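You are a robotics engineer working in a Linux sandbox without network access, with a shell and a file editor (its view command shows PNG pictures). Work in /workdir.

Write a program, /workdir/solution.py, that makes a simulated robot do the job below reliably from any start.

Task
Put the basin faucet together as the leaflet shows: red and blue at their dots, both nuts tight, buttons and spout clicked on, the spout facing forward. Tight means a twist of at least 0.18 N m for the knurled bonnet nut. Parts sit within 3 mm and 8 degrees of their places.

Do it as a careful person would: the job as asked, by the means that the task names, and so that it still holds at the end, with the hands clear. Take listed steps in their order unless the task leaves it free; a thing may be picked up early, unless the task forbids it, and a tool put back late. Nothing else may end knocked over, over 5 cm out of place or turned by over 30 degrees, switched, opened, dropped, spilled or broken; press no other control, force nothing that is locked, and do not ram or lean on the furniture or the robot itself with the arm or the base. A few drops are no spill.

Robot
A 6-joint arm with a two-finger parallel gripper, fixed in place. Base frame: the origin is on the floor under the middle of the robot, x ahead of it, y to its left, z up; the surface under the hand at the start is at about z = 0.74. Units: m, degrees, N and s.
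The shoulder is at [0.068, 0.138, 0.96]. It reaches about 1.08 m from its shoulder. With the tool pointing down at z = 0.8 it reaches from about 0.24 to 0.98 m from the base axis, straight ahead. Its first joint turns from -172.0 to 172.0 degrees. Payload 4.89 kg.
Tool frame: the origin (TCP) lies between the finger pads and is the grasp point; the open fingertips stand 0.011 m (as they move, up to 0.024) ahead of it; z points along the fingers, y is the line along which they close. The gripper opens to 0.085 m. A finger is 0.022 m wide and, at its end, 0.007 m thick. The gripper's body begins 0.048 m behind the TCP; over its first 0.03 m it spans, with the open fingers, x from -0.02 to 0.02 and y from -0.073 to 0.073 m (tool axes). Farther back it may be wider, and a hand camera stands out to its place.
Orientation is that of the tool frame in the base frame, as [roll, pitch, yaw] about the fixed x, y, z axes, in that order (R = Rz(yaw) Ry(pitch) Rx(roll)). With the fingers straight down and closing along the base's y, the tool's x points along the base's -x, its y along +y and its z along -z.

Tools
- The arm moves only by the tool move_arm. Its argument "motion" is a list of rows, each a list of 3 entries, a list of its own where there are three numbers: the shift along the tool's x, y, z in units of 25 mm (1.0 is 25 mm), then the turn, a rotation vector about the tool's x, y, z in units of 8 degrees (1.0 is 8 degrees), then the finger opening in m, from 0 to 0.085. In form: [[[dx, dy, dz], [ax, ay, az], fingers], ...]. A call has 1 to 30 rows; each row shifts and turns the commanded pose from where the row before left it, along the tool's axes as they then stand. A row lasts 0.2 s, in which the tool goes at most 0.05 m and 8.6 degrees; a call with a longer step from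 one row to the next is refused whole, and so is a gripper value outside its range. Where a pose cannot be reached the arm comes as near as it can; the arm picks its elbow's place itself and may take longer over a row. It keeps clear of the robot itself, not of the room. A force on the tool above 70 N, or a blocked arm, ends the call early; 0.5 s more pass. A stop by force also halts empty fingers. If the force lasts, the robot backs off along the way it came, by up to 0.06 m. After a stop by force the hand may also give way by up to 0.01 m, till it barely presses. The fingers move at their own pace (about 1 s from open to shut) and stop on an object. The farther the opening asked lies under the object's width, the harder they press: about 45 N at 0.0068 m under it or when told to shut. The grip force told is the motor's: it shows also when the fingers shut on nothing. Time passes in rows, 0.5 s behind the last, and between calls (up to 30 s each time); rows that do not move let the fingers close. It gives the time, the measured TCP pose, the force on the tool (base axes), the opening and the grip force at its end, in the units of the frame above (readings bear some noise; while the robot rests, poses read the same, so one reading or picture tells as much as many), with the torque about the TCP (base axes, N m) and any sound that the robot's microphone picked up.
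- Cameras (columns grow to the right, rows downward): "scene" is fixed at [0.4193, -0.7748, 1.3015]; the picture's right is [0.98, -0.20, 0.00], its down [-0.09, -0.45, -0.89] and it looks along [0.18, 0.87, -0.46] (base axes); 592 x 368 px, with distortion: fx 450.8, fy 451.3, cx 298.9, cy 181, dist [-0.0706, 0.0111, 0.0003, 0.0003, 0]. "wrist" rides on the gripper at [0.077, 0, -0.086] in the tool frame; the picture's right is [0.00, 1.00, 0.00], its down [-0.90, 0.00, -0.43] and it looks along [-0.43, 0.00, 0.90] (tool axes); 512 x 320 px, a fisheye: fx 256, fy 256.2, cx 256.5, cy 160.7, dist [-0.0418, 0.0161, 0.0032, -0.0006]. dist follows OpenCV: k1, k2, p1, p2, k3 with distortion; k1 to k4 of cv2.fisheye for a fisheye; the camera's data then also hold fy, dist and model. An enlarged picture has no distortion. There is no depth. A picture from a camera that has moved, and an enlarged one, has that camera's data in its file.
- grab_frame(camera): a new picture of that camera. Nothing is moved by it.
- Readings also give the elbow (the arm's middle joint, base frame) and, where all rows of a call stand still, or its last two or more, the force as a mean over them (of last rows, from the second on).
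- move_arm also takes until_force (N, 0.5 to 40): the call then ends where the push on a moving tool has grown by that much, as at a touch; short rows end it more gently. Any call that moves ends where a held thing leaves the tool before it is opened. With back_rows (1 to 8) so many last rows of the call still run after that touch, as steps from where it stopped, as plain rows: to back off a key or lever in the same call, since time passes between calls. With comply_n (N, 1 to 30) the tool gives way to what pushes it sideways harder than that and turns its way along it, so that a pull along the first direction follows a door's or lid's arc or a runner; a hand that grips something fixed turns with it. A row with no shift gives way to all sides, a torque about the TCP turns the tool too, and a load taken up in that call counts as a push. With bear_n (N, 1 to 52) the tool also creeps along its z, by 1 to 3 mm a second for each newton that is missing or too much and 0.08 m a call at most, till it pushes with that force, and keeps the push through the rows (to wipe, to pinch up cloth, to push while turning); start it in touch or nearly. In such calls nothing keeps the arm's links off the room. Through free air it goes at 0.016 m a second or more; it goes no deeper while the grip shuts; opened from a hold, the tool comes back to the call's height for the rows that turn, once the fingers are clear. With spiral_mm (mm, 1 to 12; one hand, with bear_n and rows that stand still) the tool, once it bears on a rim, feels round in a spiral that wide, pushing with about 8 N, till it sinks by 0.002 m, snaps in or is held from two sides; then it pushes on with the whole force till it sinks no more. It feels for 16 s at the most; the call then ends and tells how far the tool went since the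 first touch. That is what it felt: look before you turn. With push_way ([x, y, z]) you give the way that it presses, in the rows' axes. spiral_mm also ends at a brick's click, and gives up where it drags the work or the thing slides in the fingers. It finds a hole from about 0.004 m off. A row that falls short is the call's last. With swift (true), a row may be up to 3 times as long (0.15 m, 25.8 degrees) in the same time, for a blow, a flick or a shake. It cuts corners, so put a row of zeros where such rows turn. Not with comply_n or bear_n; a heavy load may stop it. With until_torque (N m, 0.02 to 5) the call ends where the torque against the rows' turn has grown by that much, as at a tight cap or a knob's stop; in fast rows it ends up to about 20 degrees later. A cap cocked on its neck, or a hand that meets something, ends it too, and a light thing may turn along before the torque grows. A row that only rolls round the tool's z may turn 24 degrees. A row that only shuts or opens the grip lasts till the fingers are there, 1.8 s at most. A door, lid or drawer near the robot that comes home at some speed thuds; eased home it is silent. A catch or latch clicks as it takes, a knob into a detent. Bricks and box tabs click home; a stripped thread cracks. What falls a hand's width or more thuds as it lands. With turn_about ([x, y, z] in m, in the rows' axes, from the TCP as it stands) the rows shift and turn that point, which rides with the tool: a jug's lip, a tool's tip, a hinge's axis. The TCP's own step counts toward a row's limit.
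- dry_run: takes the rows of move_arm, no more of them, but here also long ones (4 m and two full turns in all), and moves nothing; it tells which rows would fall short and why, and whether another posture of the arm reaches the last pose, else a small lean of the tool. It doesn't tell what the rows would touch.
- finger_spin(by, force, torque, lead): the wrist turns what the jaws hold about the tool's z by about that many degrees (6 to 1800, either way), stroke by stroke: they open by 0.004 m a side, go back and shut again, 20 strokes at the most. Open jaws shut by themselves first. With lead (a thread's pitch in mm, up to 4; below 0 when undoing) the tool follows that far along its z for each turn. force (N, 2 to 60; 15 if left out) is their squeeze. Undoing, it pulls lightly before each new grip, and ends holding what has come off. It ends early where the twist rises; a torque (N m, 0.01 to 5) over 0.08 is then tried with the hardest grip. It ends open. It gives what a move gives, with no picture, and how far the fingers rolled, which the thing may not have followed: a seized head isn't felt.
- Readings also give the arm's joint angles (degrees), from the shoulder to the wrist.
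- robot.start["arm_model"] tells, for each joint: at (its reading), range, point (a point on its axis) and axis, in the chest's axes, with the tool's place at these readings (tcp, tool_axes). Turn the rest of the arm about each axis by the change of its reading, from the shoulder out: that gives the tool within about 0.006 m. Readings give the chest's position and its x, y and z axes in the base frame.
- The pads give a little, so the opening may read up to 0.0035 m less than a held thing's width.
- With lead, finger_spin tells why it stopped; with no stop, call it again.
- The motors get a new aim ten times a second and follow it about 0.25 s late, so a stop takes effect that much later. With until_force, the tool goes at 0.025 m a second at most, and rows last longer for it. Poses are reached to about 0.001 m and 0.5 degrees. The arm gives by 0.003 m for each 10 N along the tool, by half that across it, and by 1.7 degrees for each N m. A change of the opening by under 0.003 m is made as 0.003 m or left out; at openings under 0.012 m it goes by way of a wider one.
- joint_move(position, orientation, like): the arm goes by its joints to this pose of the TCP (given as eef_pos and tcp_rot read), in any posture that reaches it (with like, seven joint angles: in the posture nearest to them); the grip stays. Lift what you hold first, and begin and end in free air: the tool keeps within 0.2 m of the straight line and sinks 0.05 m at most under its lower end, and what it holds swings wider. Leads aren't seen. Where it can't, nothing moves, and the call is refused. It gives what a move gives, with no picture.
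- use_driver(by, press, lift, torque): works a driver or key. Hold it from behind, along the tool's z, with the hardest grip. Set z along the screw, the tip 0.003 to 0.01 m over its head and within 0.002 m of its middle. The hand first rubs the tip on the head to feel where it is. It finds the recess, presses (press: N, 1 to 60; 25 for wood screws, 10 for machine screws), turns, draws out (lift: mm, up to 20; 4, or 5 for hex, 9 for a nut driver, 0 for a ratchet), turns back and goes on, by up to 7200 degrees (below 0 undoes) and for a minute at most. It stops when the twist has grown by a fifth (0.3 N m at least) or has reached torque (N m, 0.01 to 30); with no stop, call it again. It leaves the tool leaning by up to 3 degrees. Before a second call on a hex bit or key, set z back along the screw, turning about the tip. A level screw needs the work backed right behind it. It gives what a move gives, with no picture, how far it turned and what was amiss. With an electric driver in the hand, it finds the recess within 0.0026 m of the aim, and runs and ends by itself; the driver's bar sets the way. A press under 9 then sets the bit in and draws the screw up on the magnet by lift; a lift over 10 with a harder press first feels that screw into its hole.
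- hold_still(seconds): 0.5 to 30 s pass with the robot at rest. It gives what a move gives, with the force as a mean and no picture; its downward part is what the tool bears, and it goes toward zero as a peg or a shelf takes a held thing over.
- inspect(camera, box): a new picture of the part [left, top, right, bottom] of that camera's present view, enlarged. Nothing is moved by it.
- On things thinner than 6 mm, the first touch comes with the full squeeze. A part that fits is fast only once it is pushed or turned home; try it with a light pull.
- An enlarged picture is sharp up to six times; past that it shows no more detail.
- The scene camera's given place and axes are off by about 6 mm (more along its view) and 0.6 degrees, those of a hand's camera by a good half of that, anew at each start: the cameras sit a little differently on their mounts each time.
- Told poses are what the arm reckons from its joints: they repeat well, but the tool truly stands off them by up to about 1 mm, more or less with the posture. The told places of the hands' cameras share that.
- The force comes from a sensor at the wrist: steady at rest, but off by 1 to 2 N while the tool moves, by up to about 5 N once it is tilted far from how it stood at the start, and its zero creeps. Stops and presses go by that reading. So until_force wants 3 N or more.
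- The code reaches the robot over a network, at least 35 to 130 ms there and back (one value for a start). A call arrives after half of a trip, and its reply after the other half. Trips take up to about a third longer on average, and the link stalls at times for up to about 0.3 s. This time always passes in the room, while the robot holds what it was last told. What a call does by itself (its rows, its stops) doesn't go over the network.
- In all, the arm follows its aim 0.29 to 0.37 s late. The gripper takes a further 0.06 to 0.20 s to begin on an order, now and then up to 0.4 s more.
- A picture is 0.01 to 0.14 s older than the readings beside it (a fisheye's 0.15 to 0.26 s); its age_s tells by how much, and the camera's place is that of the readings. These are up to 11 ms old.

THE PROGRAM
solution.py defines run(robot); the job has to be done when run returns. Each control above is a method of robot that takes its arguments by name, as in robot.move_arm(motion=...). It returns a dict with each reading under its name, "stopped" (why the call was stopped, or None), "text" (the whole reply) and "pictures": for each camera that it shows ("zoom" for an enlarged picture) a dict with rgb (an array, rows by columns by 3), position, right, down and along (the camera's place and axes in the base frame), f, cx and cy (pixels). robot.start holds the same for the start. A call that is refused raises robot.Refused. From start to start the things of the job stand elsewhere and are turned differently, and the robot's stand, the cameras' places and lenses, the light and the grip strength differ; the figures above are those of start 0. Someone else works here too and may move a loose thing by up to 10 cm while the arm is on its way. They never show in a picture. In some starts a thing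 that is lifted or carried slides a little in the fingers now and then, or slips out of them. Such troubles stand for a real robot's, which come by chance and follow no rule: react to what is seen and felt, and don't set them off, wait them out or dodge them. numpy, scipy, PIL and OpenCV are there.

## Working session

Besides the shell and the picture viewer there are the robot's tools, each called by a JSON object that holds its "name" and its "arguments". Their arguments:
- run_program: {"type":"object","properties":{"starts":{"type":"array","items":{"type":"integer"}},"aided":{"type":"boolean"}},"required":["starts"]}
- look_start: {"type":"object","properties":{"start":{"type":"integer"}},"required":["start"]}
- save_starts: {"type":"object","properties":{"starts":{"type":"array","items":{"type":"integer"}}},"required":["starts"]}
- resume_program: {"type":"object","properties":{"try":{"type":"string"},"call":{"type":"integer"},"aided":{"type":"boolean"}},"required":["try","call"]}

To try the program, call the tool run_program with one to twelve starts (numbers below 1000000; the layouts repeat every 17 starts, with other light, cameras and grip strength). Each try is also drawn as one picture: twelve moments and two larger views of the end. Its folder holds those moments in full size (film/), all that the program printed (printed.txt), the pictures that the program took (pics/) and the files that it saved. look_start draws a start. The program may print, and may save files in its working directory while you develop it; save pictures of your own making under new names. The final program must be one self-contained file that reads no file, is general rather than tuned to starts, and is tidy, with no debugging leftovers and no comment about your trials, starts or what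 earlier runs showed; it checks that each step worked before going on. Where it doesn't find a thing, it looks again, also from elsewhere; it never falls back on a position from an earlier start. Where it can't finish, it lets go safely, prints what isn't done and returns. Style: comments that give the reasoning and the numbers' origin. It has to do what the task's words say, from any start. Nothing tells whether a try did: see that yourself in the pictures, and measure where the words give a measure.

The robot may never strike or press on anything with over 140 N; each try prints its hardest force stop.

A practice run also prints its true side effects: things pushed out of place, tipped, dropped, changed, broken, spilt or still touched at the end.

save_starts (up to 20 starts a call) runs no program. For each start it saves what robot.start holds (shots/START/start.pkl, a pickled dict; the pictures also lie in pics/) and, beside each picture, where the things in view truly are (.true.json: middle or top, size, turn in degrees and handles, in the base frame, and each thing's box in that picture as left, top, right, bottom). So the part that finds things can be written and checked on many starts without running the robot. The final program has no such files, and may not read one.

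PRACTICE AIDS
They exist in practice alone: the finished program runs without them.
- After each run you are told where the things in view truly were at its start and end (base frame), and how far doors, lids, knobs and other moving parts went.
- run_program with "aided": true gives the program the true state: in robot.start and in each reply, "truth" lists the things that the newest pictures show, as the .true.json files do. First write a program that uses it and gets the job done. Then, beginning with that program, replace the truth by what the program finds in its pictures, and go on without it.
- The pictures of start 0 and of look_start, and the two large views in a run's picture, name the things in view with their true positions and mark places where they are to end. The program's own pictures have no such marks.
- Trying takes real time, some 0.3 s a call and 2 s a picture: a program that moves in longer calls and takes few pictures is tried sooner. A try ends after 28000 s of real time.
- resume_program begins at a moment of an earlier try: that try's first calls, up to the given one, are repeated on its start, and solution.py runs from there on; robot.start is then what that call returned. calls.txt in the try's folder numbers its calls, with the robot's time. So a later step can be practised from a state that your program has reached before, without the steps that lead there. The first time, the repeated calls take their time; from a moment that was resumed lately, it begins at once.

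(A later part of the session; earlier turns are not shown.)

{"name": "run_program", "arguments": {"starts": [3], "aided": true}}

```text
start 3: the program ran to its end; ended at 1 s after 9 calls; force stops 0; side effects: none; picture: runs/003_start3/film.png
truly, at the start (base frame, m): red valve cartridge middle [0.745, 0.754, 0.77], turned -76.0 degrees; chrome valve cover middle [0.156, 0.887, 0.76], turned -6.0 degrees; cross handle middle [-0.045, 0.652, 0.748], turned 48.0 degrees; blue valve cartridge middle [0.075, 0.678, 0.77], turned -164.0 degrees; chrome valve cover middle [0.77, 0.561, 0.76], turned 124.0 degrees; cross handle middle [0.613, 0.856, 0.748], turned -131.0 degrees; black spout seal middle [0.301, 0.546, 0.744], turned 60.0 degrees; drain lift rod middle [0.343, 0.863, 0.793], turned -20.0 degrees; knurled bonnet nut middle [0.154, 0.496, 0.748], turned 156.0 degrees; red index button middle [0.183, 0.668, 0.746], turned 133.0 degrees; knurled bonnet nut middle [0.625, 0.493, 0.748], turned 72.0 degrees; blue index button middle [0.678, 0.657, 0.746], turned -66.0 degrees; faucet spout middle [0.465, 0.803, 0.779], turned -98.0 degrees
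truly, at the end (base frame, m): red valve cartridge middle [0.745, 0.754, 0.77], turned -76.0 degrees; chrome valve cover middle [0.156, 0.887, 0.76], turned -6.0 degrees; cross handle middle [-0.045, 0.652, 0.748], turned 48.0 degrees; blue valve cartridge middle [0.075, 0.678, 0.77], turned -164.0 degrees; chrome valve cover middle [0.77, 0.561, 0.76], turned 124.0 degrees; cross handle middle [0.613, 0.856, 0.748], turned -131.0 degrees; black spout seal middle [0.301, 0.546, 0.744], turned 60.0 degrees; drain lift rod middle [0.343, 0.863, 0.793], turned -20.0 degrees; knurled bonnet nut middle [0.154, 0.496, 0.748], turned 156.0 degrees; red index button middle [0.183, 0.668, 0.746], turned 133.0 degrees; knurled bonnet nut middle [0.625, 0.493, 0.748], turned 72.0 degrees; blue index button middle [0.678, 0.657, 0.746], turned -66.0 degrees; faucet spout middle [0.465, 0.803, 0.779], turned -98.0 degrees
 970.6, 'cx': -56.2, 'cy': 247.7, 'age_s': 0.099, 'rgb': (373, 592, 3)}
6.06 times; it has an f, cx and cy of its own {'position': array([ 0.9311, -0.0545,  1.2467]), 'right': array([0.7922, 0.6103, 0.    ]), 'down': array([ 0.2548, -0.3307, -0.9087]), 'along': array([-0.5545,  0.7199, -0.4175]), 'f': 2828.9, 'cx': -600.5, 'cy': 683.2, 'age_s': 0.066, 'rgb': (373, 592, 3)}
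5.99 times; it has an f, cx and cy of its own {'position': array([ 0.9311, -0.0545,  1.2467]), 'right': array([0.7922, 0.6103, 0.    ]), 'down': array([ 0.2548, -0.3307, -0.9087]), 'along': array([-0.5545,  0.7199, -0.4175]), 'f': 2794.3, 'cx': -1023.6, 'cy': 651.0, 'age_s': 0.089, 'rgb': (373, 592, 3)}
6.14 times; it has an f, cx and cy of its own {'position': array([ 0.9311, -0.0545,  1.2467]), 'right': array([0.7922, 0.6103, 0.    ]), 'down': array([ 0.2548, -0.3307, -0.9087]), 'along': array([-0.5545,  0.7199, -0.4175]), 'f': 2864.4, 'cx': -578.2, 'cy': 410.0, 'age_s': 0.056, 'rgb': (373, 592, 3)}
6.09 times; it has an f, cx and cy of its own {'position': array([ 0.9311, -0.0545,  1.2467]), 'right': array([0.7922, 0.6103, 0.    ]), 'down': array([ 0.2548, -0.3307, -0.9087]), 'along': array([-0.5545,  0.7199, -0.4175]), 'f': 2840.6, 'cx': -979.2, 'cy': 379.3, 'age_s': 0.08, 'rgb': (373, 592, 3)}
6.16 times; it has an f, cx and cy of its own {'position': array([ 0.9311, -0.0545,  1.2467]), 'right': array([0.7922, 0.6103, 0.    ]), 'down': array([ 0.2548, -0.3307, -0.9087]), 'along': array([-0.5545,  0.7199, -0.4175]), 'f': 2872.4, 'cx': -517.2, 'cy': 130.8, 'age_s': 0.037, 'rgb': (373, 592, 3)}
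6.10 times; it has an f, cx and cy of its own {'position': array([ 0.9311, -0.0545,  1.2467]), 'right': array([0.7922, 0.6103, 0.    ]), 'down': array([ 0.2548, -0.3307, -0.9087]), 'along': array([-0.5545,  0.7199, -0.4175]), 'f': 2848.5, 'cx': -918.8, 'cy': 68.7, 'age_s': 0.071, 'rgb': (373, 592, 3)}
3.80 times; it has an f, cx and cy of its own {'position': array([ 0.9311, -0.0545,  1.2467]), 'right': array([0.7922, 0.6103, 0.    ]), 'down': array([ 0.2548, -0.3307, -0.9087]), 'along': array([-0.5545,  0.7199, -0.4175]), 'f': 1772.9, 'cx': 167.2, 'cy': 37.5, 'age_s': 0.094, 'rgb': (373, 592, 3)}
5.32 times; it has an f, cx and cy of its own {'position': array([ 0.9311, -0.0545,  1.2467]), 'right': array([0.7922, 0.6103, 0.    ]), 'down': array([ 0.2548, -0.3307, -0.9087]), 'along': array([-0.5545,  0.7199, -0.4175]), 'f': 2480.9, 'cx': -30.0, 'cy': 165.1, 'age_s': 0.051, 'rgb': (373, 592, 3)}
```

```bash
cd /workdir; ls runs/003_start3 runs/003_start3/*/; head -c 1500 runs/003_start3/printed.txt; cat runs/003_start3/calls.txt; cat > tmp/mont.py <<'E'
import sys, cv2, numpy as np
out=sys.argv[1]; nc=int(sys.argv[2]); sc=float(sys.argv[3]); fs=sys.argv[4:]
ims=[cv2.imread(f) for f in fs]
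h=max(i.shape[0] for i in ims); w=max(i.shape[1] for i in ims)
T=[]
for f,i in zip(fs,ims):
    t=np.zeros((h,w,3),np.uint8); t[:i.shape[0],:i.shape[1]]=i
    t=cv2.resize(t,None,fx=sc,fy=sc,interpolation=cv2.INTER_CUBIC if sc>1 else cv2.INTER_AREA)
    cv2.putText(t,f.split('/')[-1][:-4],(3,14),0,0.45,(0,0,255),1)
    T.append(t)
while len(T)%nc: T.append(np.zeros_like(T[0]))
cv2.imwrite(out,np.vstack([np.hstack(T[r:r+nc]) for r in range(0,len(T),nc)]))
E
python3 tmp/mont.py tmp/m.png 3 1 runs/003_start3/pics/*zoom*.png
```

```text
runs/003_start3:
calls.txt
film
film.png
pics
printed.txt
solution.py

runs/003_start3/film/:
00_0s.png
01_0s.png
02_0s.png
03_0s.png
04_0s.png
05_0s.png
06_1s.png
07_1s.png
08_1s.png
09_1s.png
10_1s.png
11_1s.png

runs/003_start3/pics/:
000_scene.json
000_scene.png
000_wrist.json
000_wrist.png
001_zoom.json
001_zoom.png
002_zoom.json
002_zoom.png
003_zoom.json
003_zoom.png
004_zoom.json
004_zoom.png
005_zoom.json
005_zoom.png
006_zoom.json
006_zoom.png
007_zoom.json
007_zoom.png
008_zoom.json
008_zoom.png
009_zoom.json
009_zoom.png
/workdir/runs/003_start3 ['.link', 'solution.py', 'printed.txt', 'pics'] True
['Refused', 'start']
[{'name': 'red valve cartridge', 'centre': [0.745, 0.754, 0.77], 'size': [0.02, 0.02, 0.061], 'yaw': -76.0, 'tilt': 0, 'foot_top_z': [0.74, 0.801]}, {'name': 'chrome valve cover', 'centre': [0.156, 0.887, 0.76], 'size': [0.044, 0.044, 0.041], 'yaw': -6.0, 'tilt': 0, 'foot_top_z': [0.74, 0.781]}, {'name': 'cross handle', 'centre': [-0.045, 0.652, 0.748], 'size': [0.057, 0.057, 0.016], 'yaw': 48.0, 'tilt': 0, 'foot_top_z': [0.74, 0.756]}, {'name': 'blue valve cartridge', 'centre': [0.075, 0.678, 0.77], 'size': [0.02, 0.02, 0.061], 'yaw': -164.0, 'tilt': 0, 'foot_top_z': [0.74, 0.801]}, {'name': 'chrome valve cover', 'centre':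 [0.77, 0.561, 0.76], 'size': [0.044, 0.044, 0.041], 'yaw': 124.0, 'tilt': 0, 'foot_top_z': [0.74, 0.781]}, {'name': 'cross handle', 'centre': [0.613, 0.856, 0.748], 'size': [0.057, 0.057, 0.016], 'yaw': -131.0, 'tilt': 0, 'foot_top_z': [0.74, 0.756]}, {'name': 'black spout seal', 'centre': [0.301, 0.546, 0.744], 'size': [0.031, 0.031, 0.008], 'yaw': 60.0, 'tilt': 0, 'foot_top_z': [0.74, 0.748]}, {'name': 'drain lift rod', 'centre': [0.343, 0.863, 0.793], 'size': [0.014, 0.014, 0.082], 'yaw': -20.0, 'tilt': 2, 'foot_top_z': [0.752, 0.834]}, {'name': 'knurled bonnet nut', 'centre': [0.154, 0.496, 0.748], 'size': [0.036, 0.036, 0.016], 'yaw': 156.0, 'tilt': 0, 'foot_top_z': [0.74, 0.756]}, {'name': 'red index button', 'centre': [0.183, 0.668, 0.746], 'size': [0.1 0.1 s inspect
2 0.2 s inspect
3 0.2 s inspect
4 0.3 s inspect
5 0.4 s inspect
6 0.5 s inspect
7 0.6 s inspect
8 0.7 s inspect
9 0.8 s inspect
```

View /workdir/tmp/m.png

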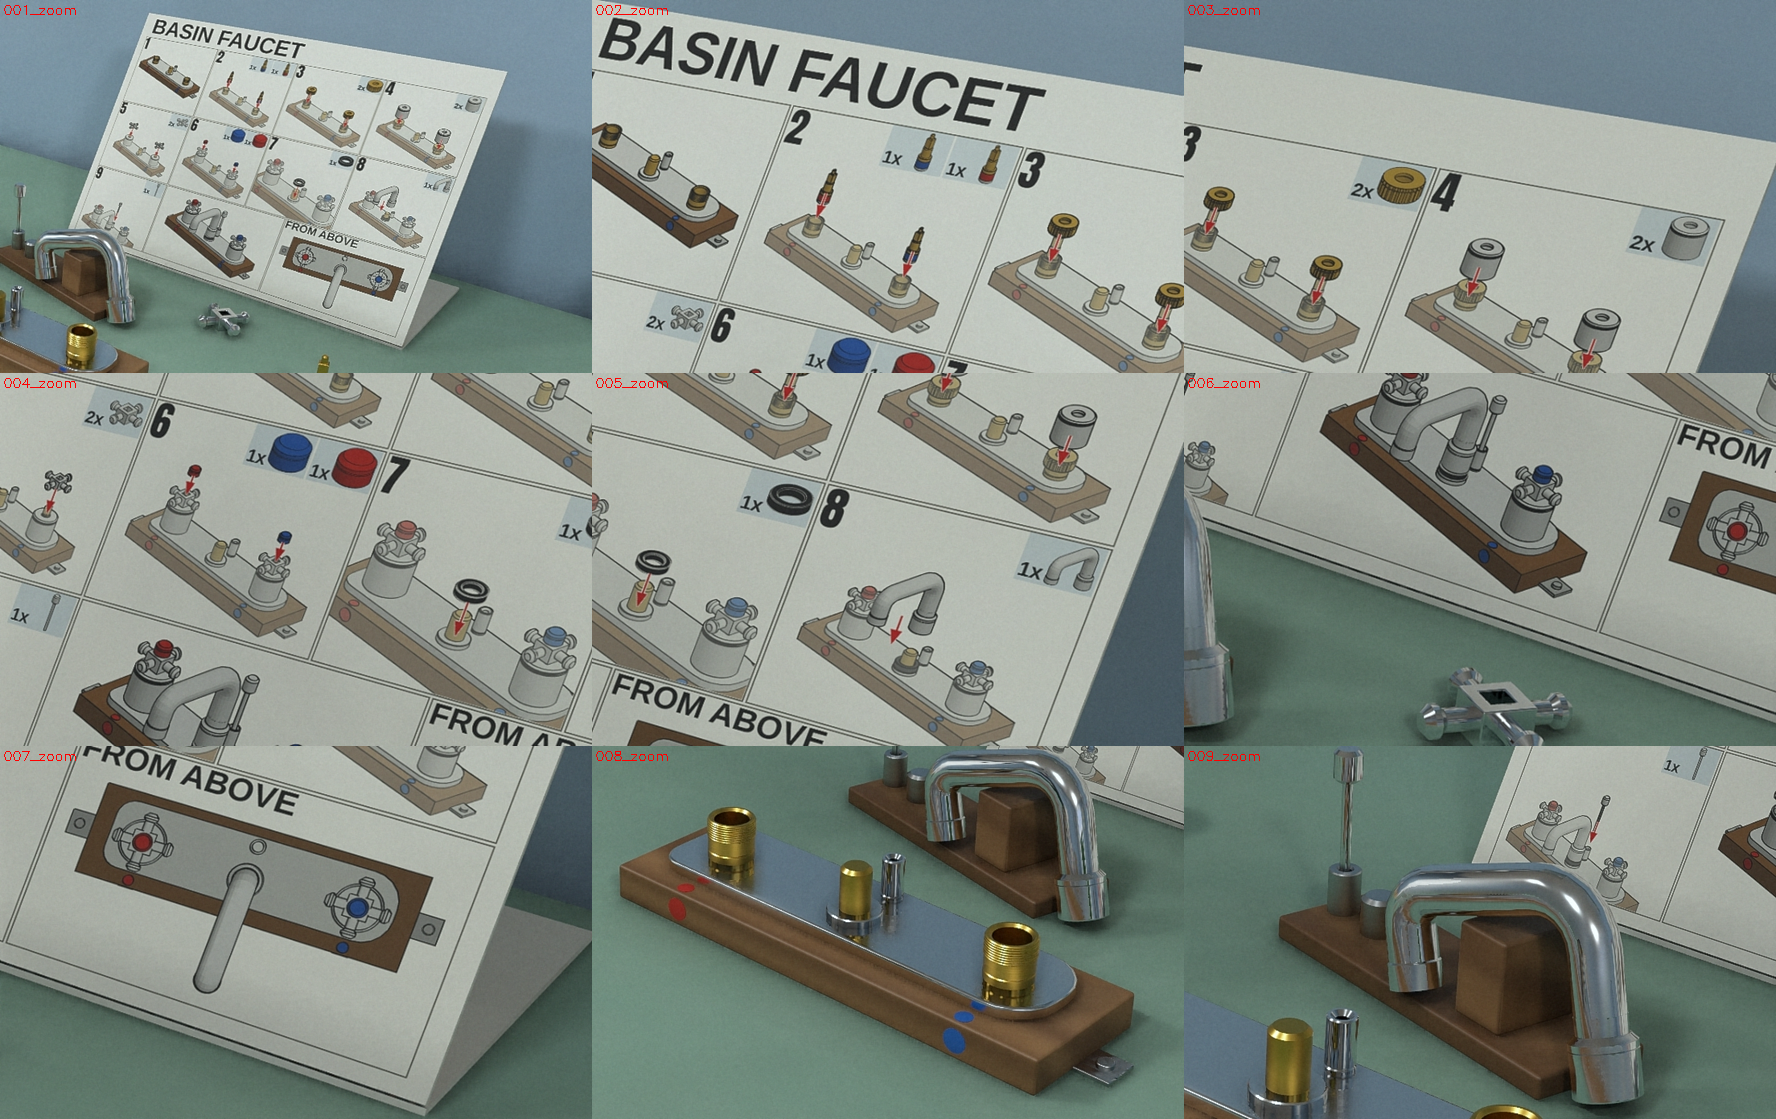

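{"name": "save_starts", "arguments": {"starts": [17,18,19,20,21,22,23,24,25,26,27,28,29,30,31,32,33,1001,52345,900004]}}

```text
shots/17: start.pkl, pics/000_scene.true.json, pics/000_wrist.true.json
shots/18: start.pkl, pics/000_scene.true.json, pics/000_wrist.true.json
shots/19: start.pkl, pics/000_scene.true.json, pics/000_wrist.true.json
shots/20: start.pkl, pics/000_scene.true.json, pics/000_wrist.true.json
shots/21: start.pkl, pics/000_scene.true.json, pics/000_wrist.true.json
shots/22: start.pkl, pics/000_scene.true.json, pics/000_wrist.true.json
shots/23: start.pkl, pics/000_scene.true.json, pics/000_wrist.true.json
shots/24: start.pkl, pics/000_scene.true.json, pics/000_wrist.true.json
shots/25: start.pkl, pics/000_scene.true.json, pics/000_wrist.true.json
shots/26: start.pkl, pics/000_scene.true.json, pics/000_wrist.true.json
shots/27: start.pkl, pics/000_scene.true.json, pics/000_wrist.true.json
shots/28: start.pkl, pics/000_scene.true.json, pics/000_wrist.true.json
shots/29: start.pkl, pics/000_scene.true.json, pics/000_wrist.true.json
shots/30: start.pkl, pics/000_scene.true.json, pics/000_wrist.true.json
shots/31: start.pkl, pics/000_scene.true.json, pics/000_wrist.true.json
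shots/32: start.pkl, pics/000_scene.true.json, pics/000_wrist.true.json
shots/33: start.pkl, pics/000_scene.true.json, pics/000_wrist.true.json
shots/1001: start.pkl, pics/000_scene.true.json, pics/000_wrist.true.json
shots/52345: start.pkl, pics/000_scene.true.json, pics/000_wrist.true.json
shots/900004: start.pkl, pics/000_scene.true.json, pics/000_wrist.true.json
```

```bash
cd /workdir; cat > solution.py <<'E'
import numpy as np, cv2
def run(robot):
    T=robot.start['truth']
    sp=[t for t in T if t['name']=='faucet spout'][0]
    print(sp)
    r=robot.hold_still(seconds=5)
    p=robot.start['pictures']['scene']
    d=np.array(sp['centre'])-p['position']
    u=p['cx']+p['f']*d@p['right']/(d@p['along']); v=p['cy']+p['f']*d@p['down']/(d@p['along'])
    w=p['f']*0.16/(d@p['along'])
    r=robot.inspect(camera='scene',box=[int(u-w),int(v-w*0.62),int(u+w),int(v+w*0.62)])
    print([t for t in r['truth'] if t['name']=='faucet spout'])
E
```

```text
(no output)
```

```bash
cd /workdir; python3 - <<'E'
import json,pickle
for i in list(range(34))+[1001,52345,900004]:
    T={}
    for cam in ['scene','wrist']:
        for t in json.load(open(f'shots/{i}/pics/000_{cam}.true.json'))['things']:
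            T[(t['name'],tuple(t['centre']))]=t
    s=pickle.load(open(f'shots/{i}/start.pkl','rb'))
    sp=[t for t in T.values() if t['name']=='faucet spout'][0]
    rod=[t for t in T.values() if 'rod' in t['name']]
    w=s['pictures']['wrist']
    import numpy as np
    print(i,i%17,sp['centre'],sp['yaw'],sp['tilt'],rod[0]['centre'] if rod else None,s['eef_pos'],np.round(w['position']-s['eef_pos'],3),np.round(w['along'],2),w['f'],w['model'],s['pictures']['scene']['f'],s['pictures']['scene']['position'],s['arm_model']['point'][1],s['chest position'])
E
```

```text
0 0 [0.833, 0.315, 0.799] -169.0 7 [0.76, 0.459, 0.793] [0.5875, 0.1038, 1.1046] [-0.076  0.001  0.086] [ 0.43  0.   -0.9 ] 256.0 fisheye 450.8 [ 0.4193 -0.7748  1.3015] [0.068, 0.1378, 0.0] [-0.0001, -0.0002, 0.9599]
1 1 [0.443, 0.863, 0.758] 70.0 82 [0.404, 0.798, 0.793] [-0.0297, 0.6055, 1.0083] [-0.076  0.001  0.086] [ 0.43  0.   -0.9 ] 256.0 fisheye 469.3 [-0.473   0.3119  1.1144] [-0.0776, 0.0102, 0.0] [0.0001, -0.0001, 0.9601]
2 2 [0.366, 0.614, 0.76] -26.0 84 [0.262, 0.671, 0.793] [0.5477, 0.1176, 1.014] [-0.076  0.001  0.086] [ 0.43 -0.   -0.9 ] 256.0 fisheye 469.3 [ 0.9791 -0.3238  1.0631] [0.0645, 0.1379, 0.0] [-0.0001, -0.0002, 0.9601]
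3 3 [0.465, 0.803, 0.779] -98.0 20 [0.343, 0.863, 0.793] [-0.1026, 0.5079, 1.0849] [-0.076  0.001  0.086] [ 0.43  0.   -0.9 ] 256.0 fisheye 466.6 [ 0.9311 -0.0545  1.2467] [-0.0778, -0.0077, 0.0] [-0.0, 0.0002, 0.9599]
4 4 [0.601, 0.749, 0.76] 45.0 104 [0.524, 0.687, 0.793] [0.2964, 0.538, 1.0813] [-0.076  0.     0.086] [ 0.43  0.   -0.9 ] 256.0 fisheye 442.0 [ 1.2471 -0.0845  1.111 ] [-0.0503, 0.0829, 0.0] [-0.0002, 0.0, 0.9598]
5 5 [0.681, 0.434, 0.761] 172.0 85 [0.654, 0.474, 0.793] [0.5322, 0.2125, 1.1101] [-0.076  0.001  0.086] [ 0.43  0.   -0.9 ] 256.0 fisheye 386.8 [ 1.005  -0.4862  1.2986] [0.0378, 0.1362, 0.0] [0.0, 0.0, 0.96]
6 6 [0.119, 0.838, 0.764] -3.0 66 [0.066, 0.853, 0.793] [0.4948, 0.3859, 1.0258] [-0.076  0.001  0.086] [ 0.43  0.   -0.9 ] 256.0 fisheye 424.4 [-0.5612  0.169   1.2032] [-0.0054, 0.1215, 0.0] [0.0, 0.0002, 0.96]
7 7 [0.66, 0.55, 0.753] -44.0 93 [0.506, 0.62, 0.793] [0.3504, 0.4346, 1.0987] [-0.076  0.001  0.086] [ 0.43 -0.   -0.9 ] 256.0 fisheye 451.9 [ 1.1409 -0.2772  1.2239] [-0.0313, 0.1035, 0.0] [0.0001, 0.0, 0.96]
8 8 [0.36, 0.694, 0.76] -78.0 104 [0.248, 0.743, 0.793] [0.0445, 0.4618, 1.0304] [-0.076  0.001  0.086] [ 0.43  0.   -0.9 ] 256.0 fisheye 469.3 [1.1345 0.1068 1.105 ] [-0.0733, 0.0356, 0.0] [0.0001, 0.0001, 0.9599]
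9 9 [0.232, 0.804, 0.759] -20.0 94 [0.05, 0.803, 0.793] [-0.1437, 0.4751, 1.0217] [-0.076  0.001  0.086] [ 0.43  0.   -0.9 ] 256.0 fisheye 458.4 [1.1553 0.5308 1.1433] [-0.0766, -0.0196, 0.0] [-0.0, -0.0001, 0.9599]
10 10 [0.099, 0.717, 0.753] 98.0 93 [0.006, 0.773, 0.793] [-0.0118, 0.5254, 1.0213] [-0.076  0.001  0.086] [ 0.43 -0.   -0.9 ] 256.0 fisheye 469.3 [1.0827 0.0829 1.0955] [-0.077, 0.0165, 0.0] [0.0001, -0.0, 0.9601]
11 11 [0.062, 0.936, 0.753] -109.0 93 [0.084, 0.846, 0.793] [-0.1706, 0.4301, 1.0597] [-0.076  0.001  0.086] [ 0.43  0.   -0.9 ] 256.0 fisheye 436.6 [-0.3598 -0.0343  1.1877] [-0.0749, -0.0293, 0.0] [-0.0, 0.0001, 0.9599]
12 12 [0.262, 0.666, 0.796] 30.0 152 [0.216, 0.714, 0.793] [0.0292, 0.5597, 1.1081] [-0.076  0.     0.086] [ 0.43  0.   -0.9 ] 256.0 fisheye 406.9 [1.0974 0.0439 1.2916] [-0.0756, 0.0256, 0.0] [-0.0001, 0.0001, 0.9601]
13 13 [0.341, 0.678, 0.776] 158.0 46 [0.243, 0.66, 0.793] [0.314, 0.5001, 1.0946] [-0.076  0.001  0.086] [ 0.43 -0.   -0.9 ] 256.0 fisheye 469.3 [ 0.8942 -0.3401  1.0865] [-0.0446, 0.09, 0.0] [-0.0, 0.0, 0.9601]
14 14 [0.721, 0.4, 0.757] -96.0 94 [0.612, 0.514, 0.793] [0.1474, 0.435, 1.0563] [-0.076  0.001  0.086] [ 0.43  0.   -0.9 ] 256.0 fisheye 469.3 [-0.2738  0.5433  1.1495] [-0.0608, 0.0668, 0.0] [-0.0001, 0.0, 0.9599]
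15 15 [0.696, 0.569, 0.758] 16.0 100 [0.603, 0.511, 0.793] [0.4244, 0.1827, 1.0885] [-0.077  0.001  0.086] [ 0.43 -0.   -0.9 ] 256.0 fisheye 403.1 [ 1.2359 -0.2434  1.3114] [0.0421, 0.1368, 0.0] [-0.0, -0.0, 0.96]
16 16 [0.61, 0.515, 0.768] -117.0 106 [0.507, 0.613, 0.793] [0.102, 0.5525, 1.0212] [-0.076  0.001  0.086] [ 0.43 -0.   -0.9 ] 256.0 fisheye 426.3 [ 1.2066 -0.1772  1.1934] [-0.071, 0.0434, 0.0] [-0.0, -0.0, 0.96]
17 0 [0.833, 0.315, 0.799] -169.0 7 [0.76, 0.459, 0.793] [0.2312, 0.4718, 1.0914] [-0.076  0.001  0.087] [ 0.43  0.   -0.9 ] 256.0 fisheye 455.5 [0.1138 1.0261 1.281 ] [-0.0523, 0.0802, 0.0] [0.0, -0.0001, 0.9599]
18 1 [0.443, 0.863, 0.758] 70.0 82 [0.404, 0.798, 0.793] [0.3984, 0.393, 1.0026] [-0.076  0.001  0.086] [ 0.43 -0.   -0.9 ] 256.0 fisheye 448.9 [1.2441 0.0568 1.2137] [-0.0177, 0.114, 0.0] [-0.0001, 0.0, 0.9599]
19 2 [0.366, 0.614, 0.76] -26.0 84 [0.262, 0.671, 0.793] [0.1189, 0.536, 1.0708] [-0.076  0.001  0.086] [ 0.43 -0.   -0.9 ] 256.0 fisheye 425.0 [ 1.0069 -0.2125  1.3022] [-0.0691, 0.0487, 0.0] [-0.0001, 0.0001, 0.9599]
20 3 [0.465, 0.803, 0.779] -98.0 20 [0.343, 0.863, 0.793] [0.2775, 0.4771, 1.075] [-0.076  0.001  0.086] [ 0.43  0.   -0.9 ] 256.0 fisheye 414.1 [1.2375 0.4094 1.1686] [-0.0467, 0.0875, 0.0] [0.0002, -0.0002, 0.96]
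21 4 [0.601, 0.749, 0.76] 45.0 104 [0.525, 0.687, 0.793] [-0.0048, 0.4548, 1.0853] [-0.076  0.001  0.086] [ 0.43 -0.   -0.9 ] 256.0 fisheye 469.3 [-0.4276  0.2781  1.089 ] [-0.0764, 0.0212, 0.0] [-0.0, -0.0, 0.9599]
22 5 [0.681, 0.434, 0.761] 172.0 85 [0.654, 0.474, 0.793] [0.5594, 0.0382, 1.0955] [-0.076  0.001  0.086] [ 0.43  0.   -0.9 ] 256.0 fisheye 395.4 [ 1.1142 -0.4632  1.2552] [0.0867, 0.1354, 0.0] [-0.0001, 0.0002, 0.9601]
23 6 [0.119, 0.838, 0.764] -3.0 66 [0.066, 0.853, 0.793] [0.3546, 0.2663, 1.1034] [-0.076  0.001  0.086] [ 0.43  0.   -0.9 ] 256.0 fisheye 442.9 [-0.6513  0.3296  1.1767] [0.0074, 0.1276, 0.0] [0.0001, -0.0001, 0.9599]
24 7 [0.66, 0.55, 0.753] -44.0 93 [0.506, 0.62, 0.793] [0.3916, 0.3667, 1.0023] [-0.076  0.001  0.086] [ 0.43  0.   -0.9 ] 256.0 fisheye 463.6 [ 1.1068 -0.3297  1.1428] [-0.0134, 0.1168, 0.0] [0.0001, -0.0001, 0.9601]
25 8 [0.36, 0.695, 0.76] -78.0 104 [0.248, 0.743, 0.793] [0.5446, 0.1319, 1.0457] [-0.076  0.001  0.086] [ 0.43  0.   -0.9 ] 256.0 fisheye 469.3 [ 1.0842 -0.0739  1.2948] [0.0607, 0.138, 0.0] [-0.0, 0.0001, 0.9599]
26 9 [0.232, 0.804, 0.759] -20.0 94 [0.05, 0.803, 0.793] [0.2056, 0.4432, 1.0904] [-0.076  0.001  0.086] [ 0.43 -0.   -0.9 ] 256.0 fisheye 469.3 [1.1387 0.3377 1.2462] [-0.0532, 0.0789, 0.0] [0.0001, 0.0001, 0.9602]
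27 10 [0.099, 0.717, 0.753] 98.0 93 [0.006, 0.773, 0.793] [0.4519, 0.3623, 1.022] [-0.076  0.001  0.086] [ 0.43  0.   -0.9 ] 256.0 fisheye 469.3 [1.1294 0.2584 1.2091] [-0.0051, 0.1217, 0.0] [0.0003, -0.0002, 0.9598]
28 11 [0.062, 0.936, 0.753] -109.0 93 [0.084, 0.846, 0.793] [0.074, 0.5769, 1.0348] [-0.076  0.001  0.086] [ 0.43  0.   -0.9 ] 256.0 fisheye 469.3 [1.5611 0.4936 1.2871] [-0.0734, 0.0353, 0.0] [0.0, -0.0001, 0.9599]
29 12 [0.262, 0.666, 0.796] 30.0 152 [0.216, 0.714, 0.793] [0.4412, 0.3986, 1.0103] [-0.076  0.001  0.086] [ 0.43  0.   -0.9 ] 256.0 fisheye 469.3 [ 0.9618 -0.1188  1.2823] [-0.0136, 0.1168, 0.0] [-0.0001, -0.0002, 0.9601]
30 13 [0.341, 0.678, 0.776] 158.0 46 [0.243, 0.66, 0.793] [0.0214, 0.4881, 1.0114] [-0.076  0.001  0.086] [ 0.43 -0.   -0.9 ] 256.0 fisheye 465.3 [-0.5662  0.2679  1.1576] [-0.0753, 0.0272, 0.0] [-0.0001, -0.0, 0.9599]
31 14 [0.721, 0.4, 0.757] -96.0 94 [0.612, 0.514, 0.793] [0.5109, 0.2409, 1.0261] [-0.076  0.001  0.086] [ 0.43  0.   -0.9 ] 256.0 fisheye 444.2 [-0.129   0.6736  1.0742] [0.0292, 0.1345, 0.0] [0.0002, 0.0001, 0.9602]
32 15 [0.696, 0.569, 0.758] 16.0 100 [0.603, 0.511, 0.793] [0.5594, 0.0339, 1.0681] [-0.077  0.001  0.086] [ 0.43 -0.   -0.9 ] 256.0 fisheye 447.9 [ 0.9606 -0.4809  1.1878] [0.0879, 0.1352, 0.0] [-0.0001, 0.0001, 0.96]
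33 16 [0.61, 0.515, 0.768] -117.0 106 [0.507, 0.613, 0.793] [0.5236, 0.005, 1.1047] [-0.076  0.001  0.086] [ 0.43 -0.   -0.9 ] 256.0 fisheye 469.3 [-0.3825  0.2455  1.2862] [0.0985, 0.1325, 0.0] [-0.0001, -0.0001, 0.9602]
1001 15 [0.696, 0.57, 0.758] 16.0 100 [0.603, 0.511, 0.793] [0.2556, 0.4079, 1.0262] [-0.077  0.001  0.086] [ 0.43 -0.   -0.9 ] 256.0 fisheye 424.3 [ 1.2123 -0.3126  1.2221] [-0.0413, 0.0937, 0.0] [-0.0, -0.0001, 0.96]
52345 2 [0.366, 0.614, 0.76] -26.0 84 [0.262, 0.671, 0.793] [0.3302, 0.4874, 1.0395] [-0.076  0.001  0.086] [ 0.43 -0.   -0.9 ] 256.0 fisheye 432.4 [-0.4574  0.3343  1.2302] [-0.0411, 0.0939, 0.0] [0.0001, -0.0001, 0.9599]
900004 7 [0.66, 0.55, 0.753] -43.0 93 [0.506, 0.62, 0.793] [0.5446, 0.0498, 1.0618] [-0.076  0.001  0.086] [ 0.43 -0.   -0.9 ] 256.0 fisheye 469.3 [ 0.7468 -0.5408  1.1372] [0.0841, 0.1359, 0.0] [0.0, -0.0001, 0.9599]
```

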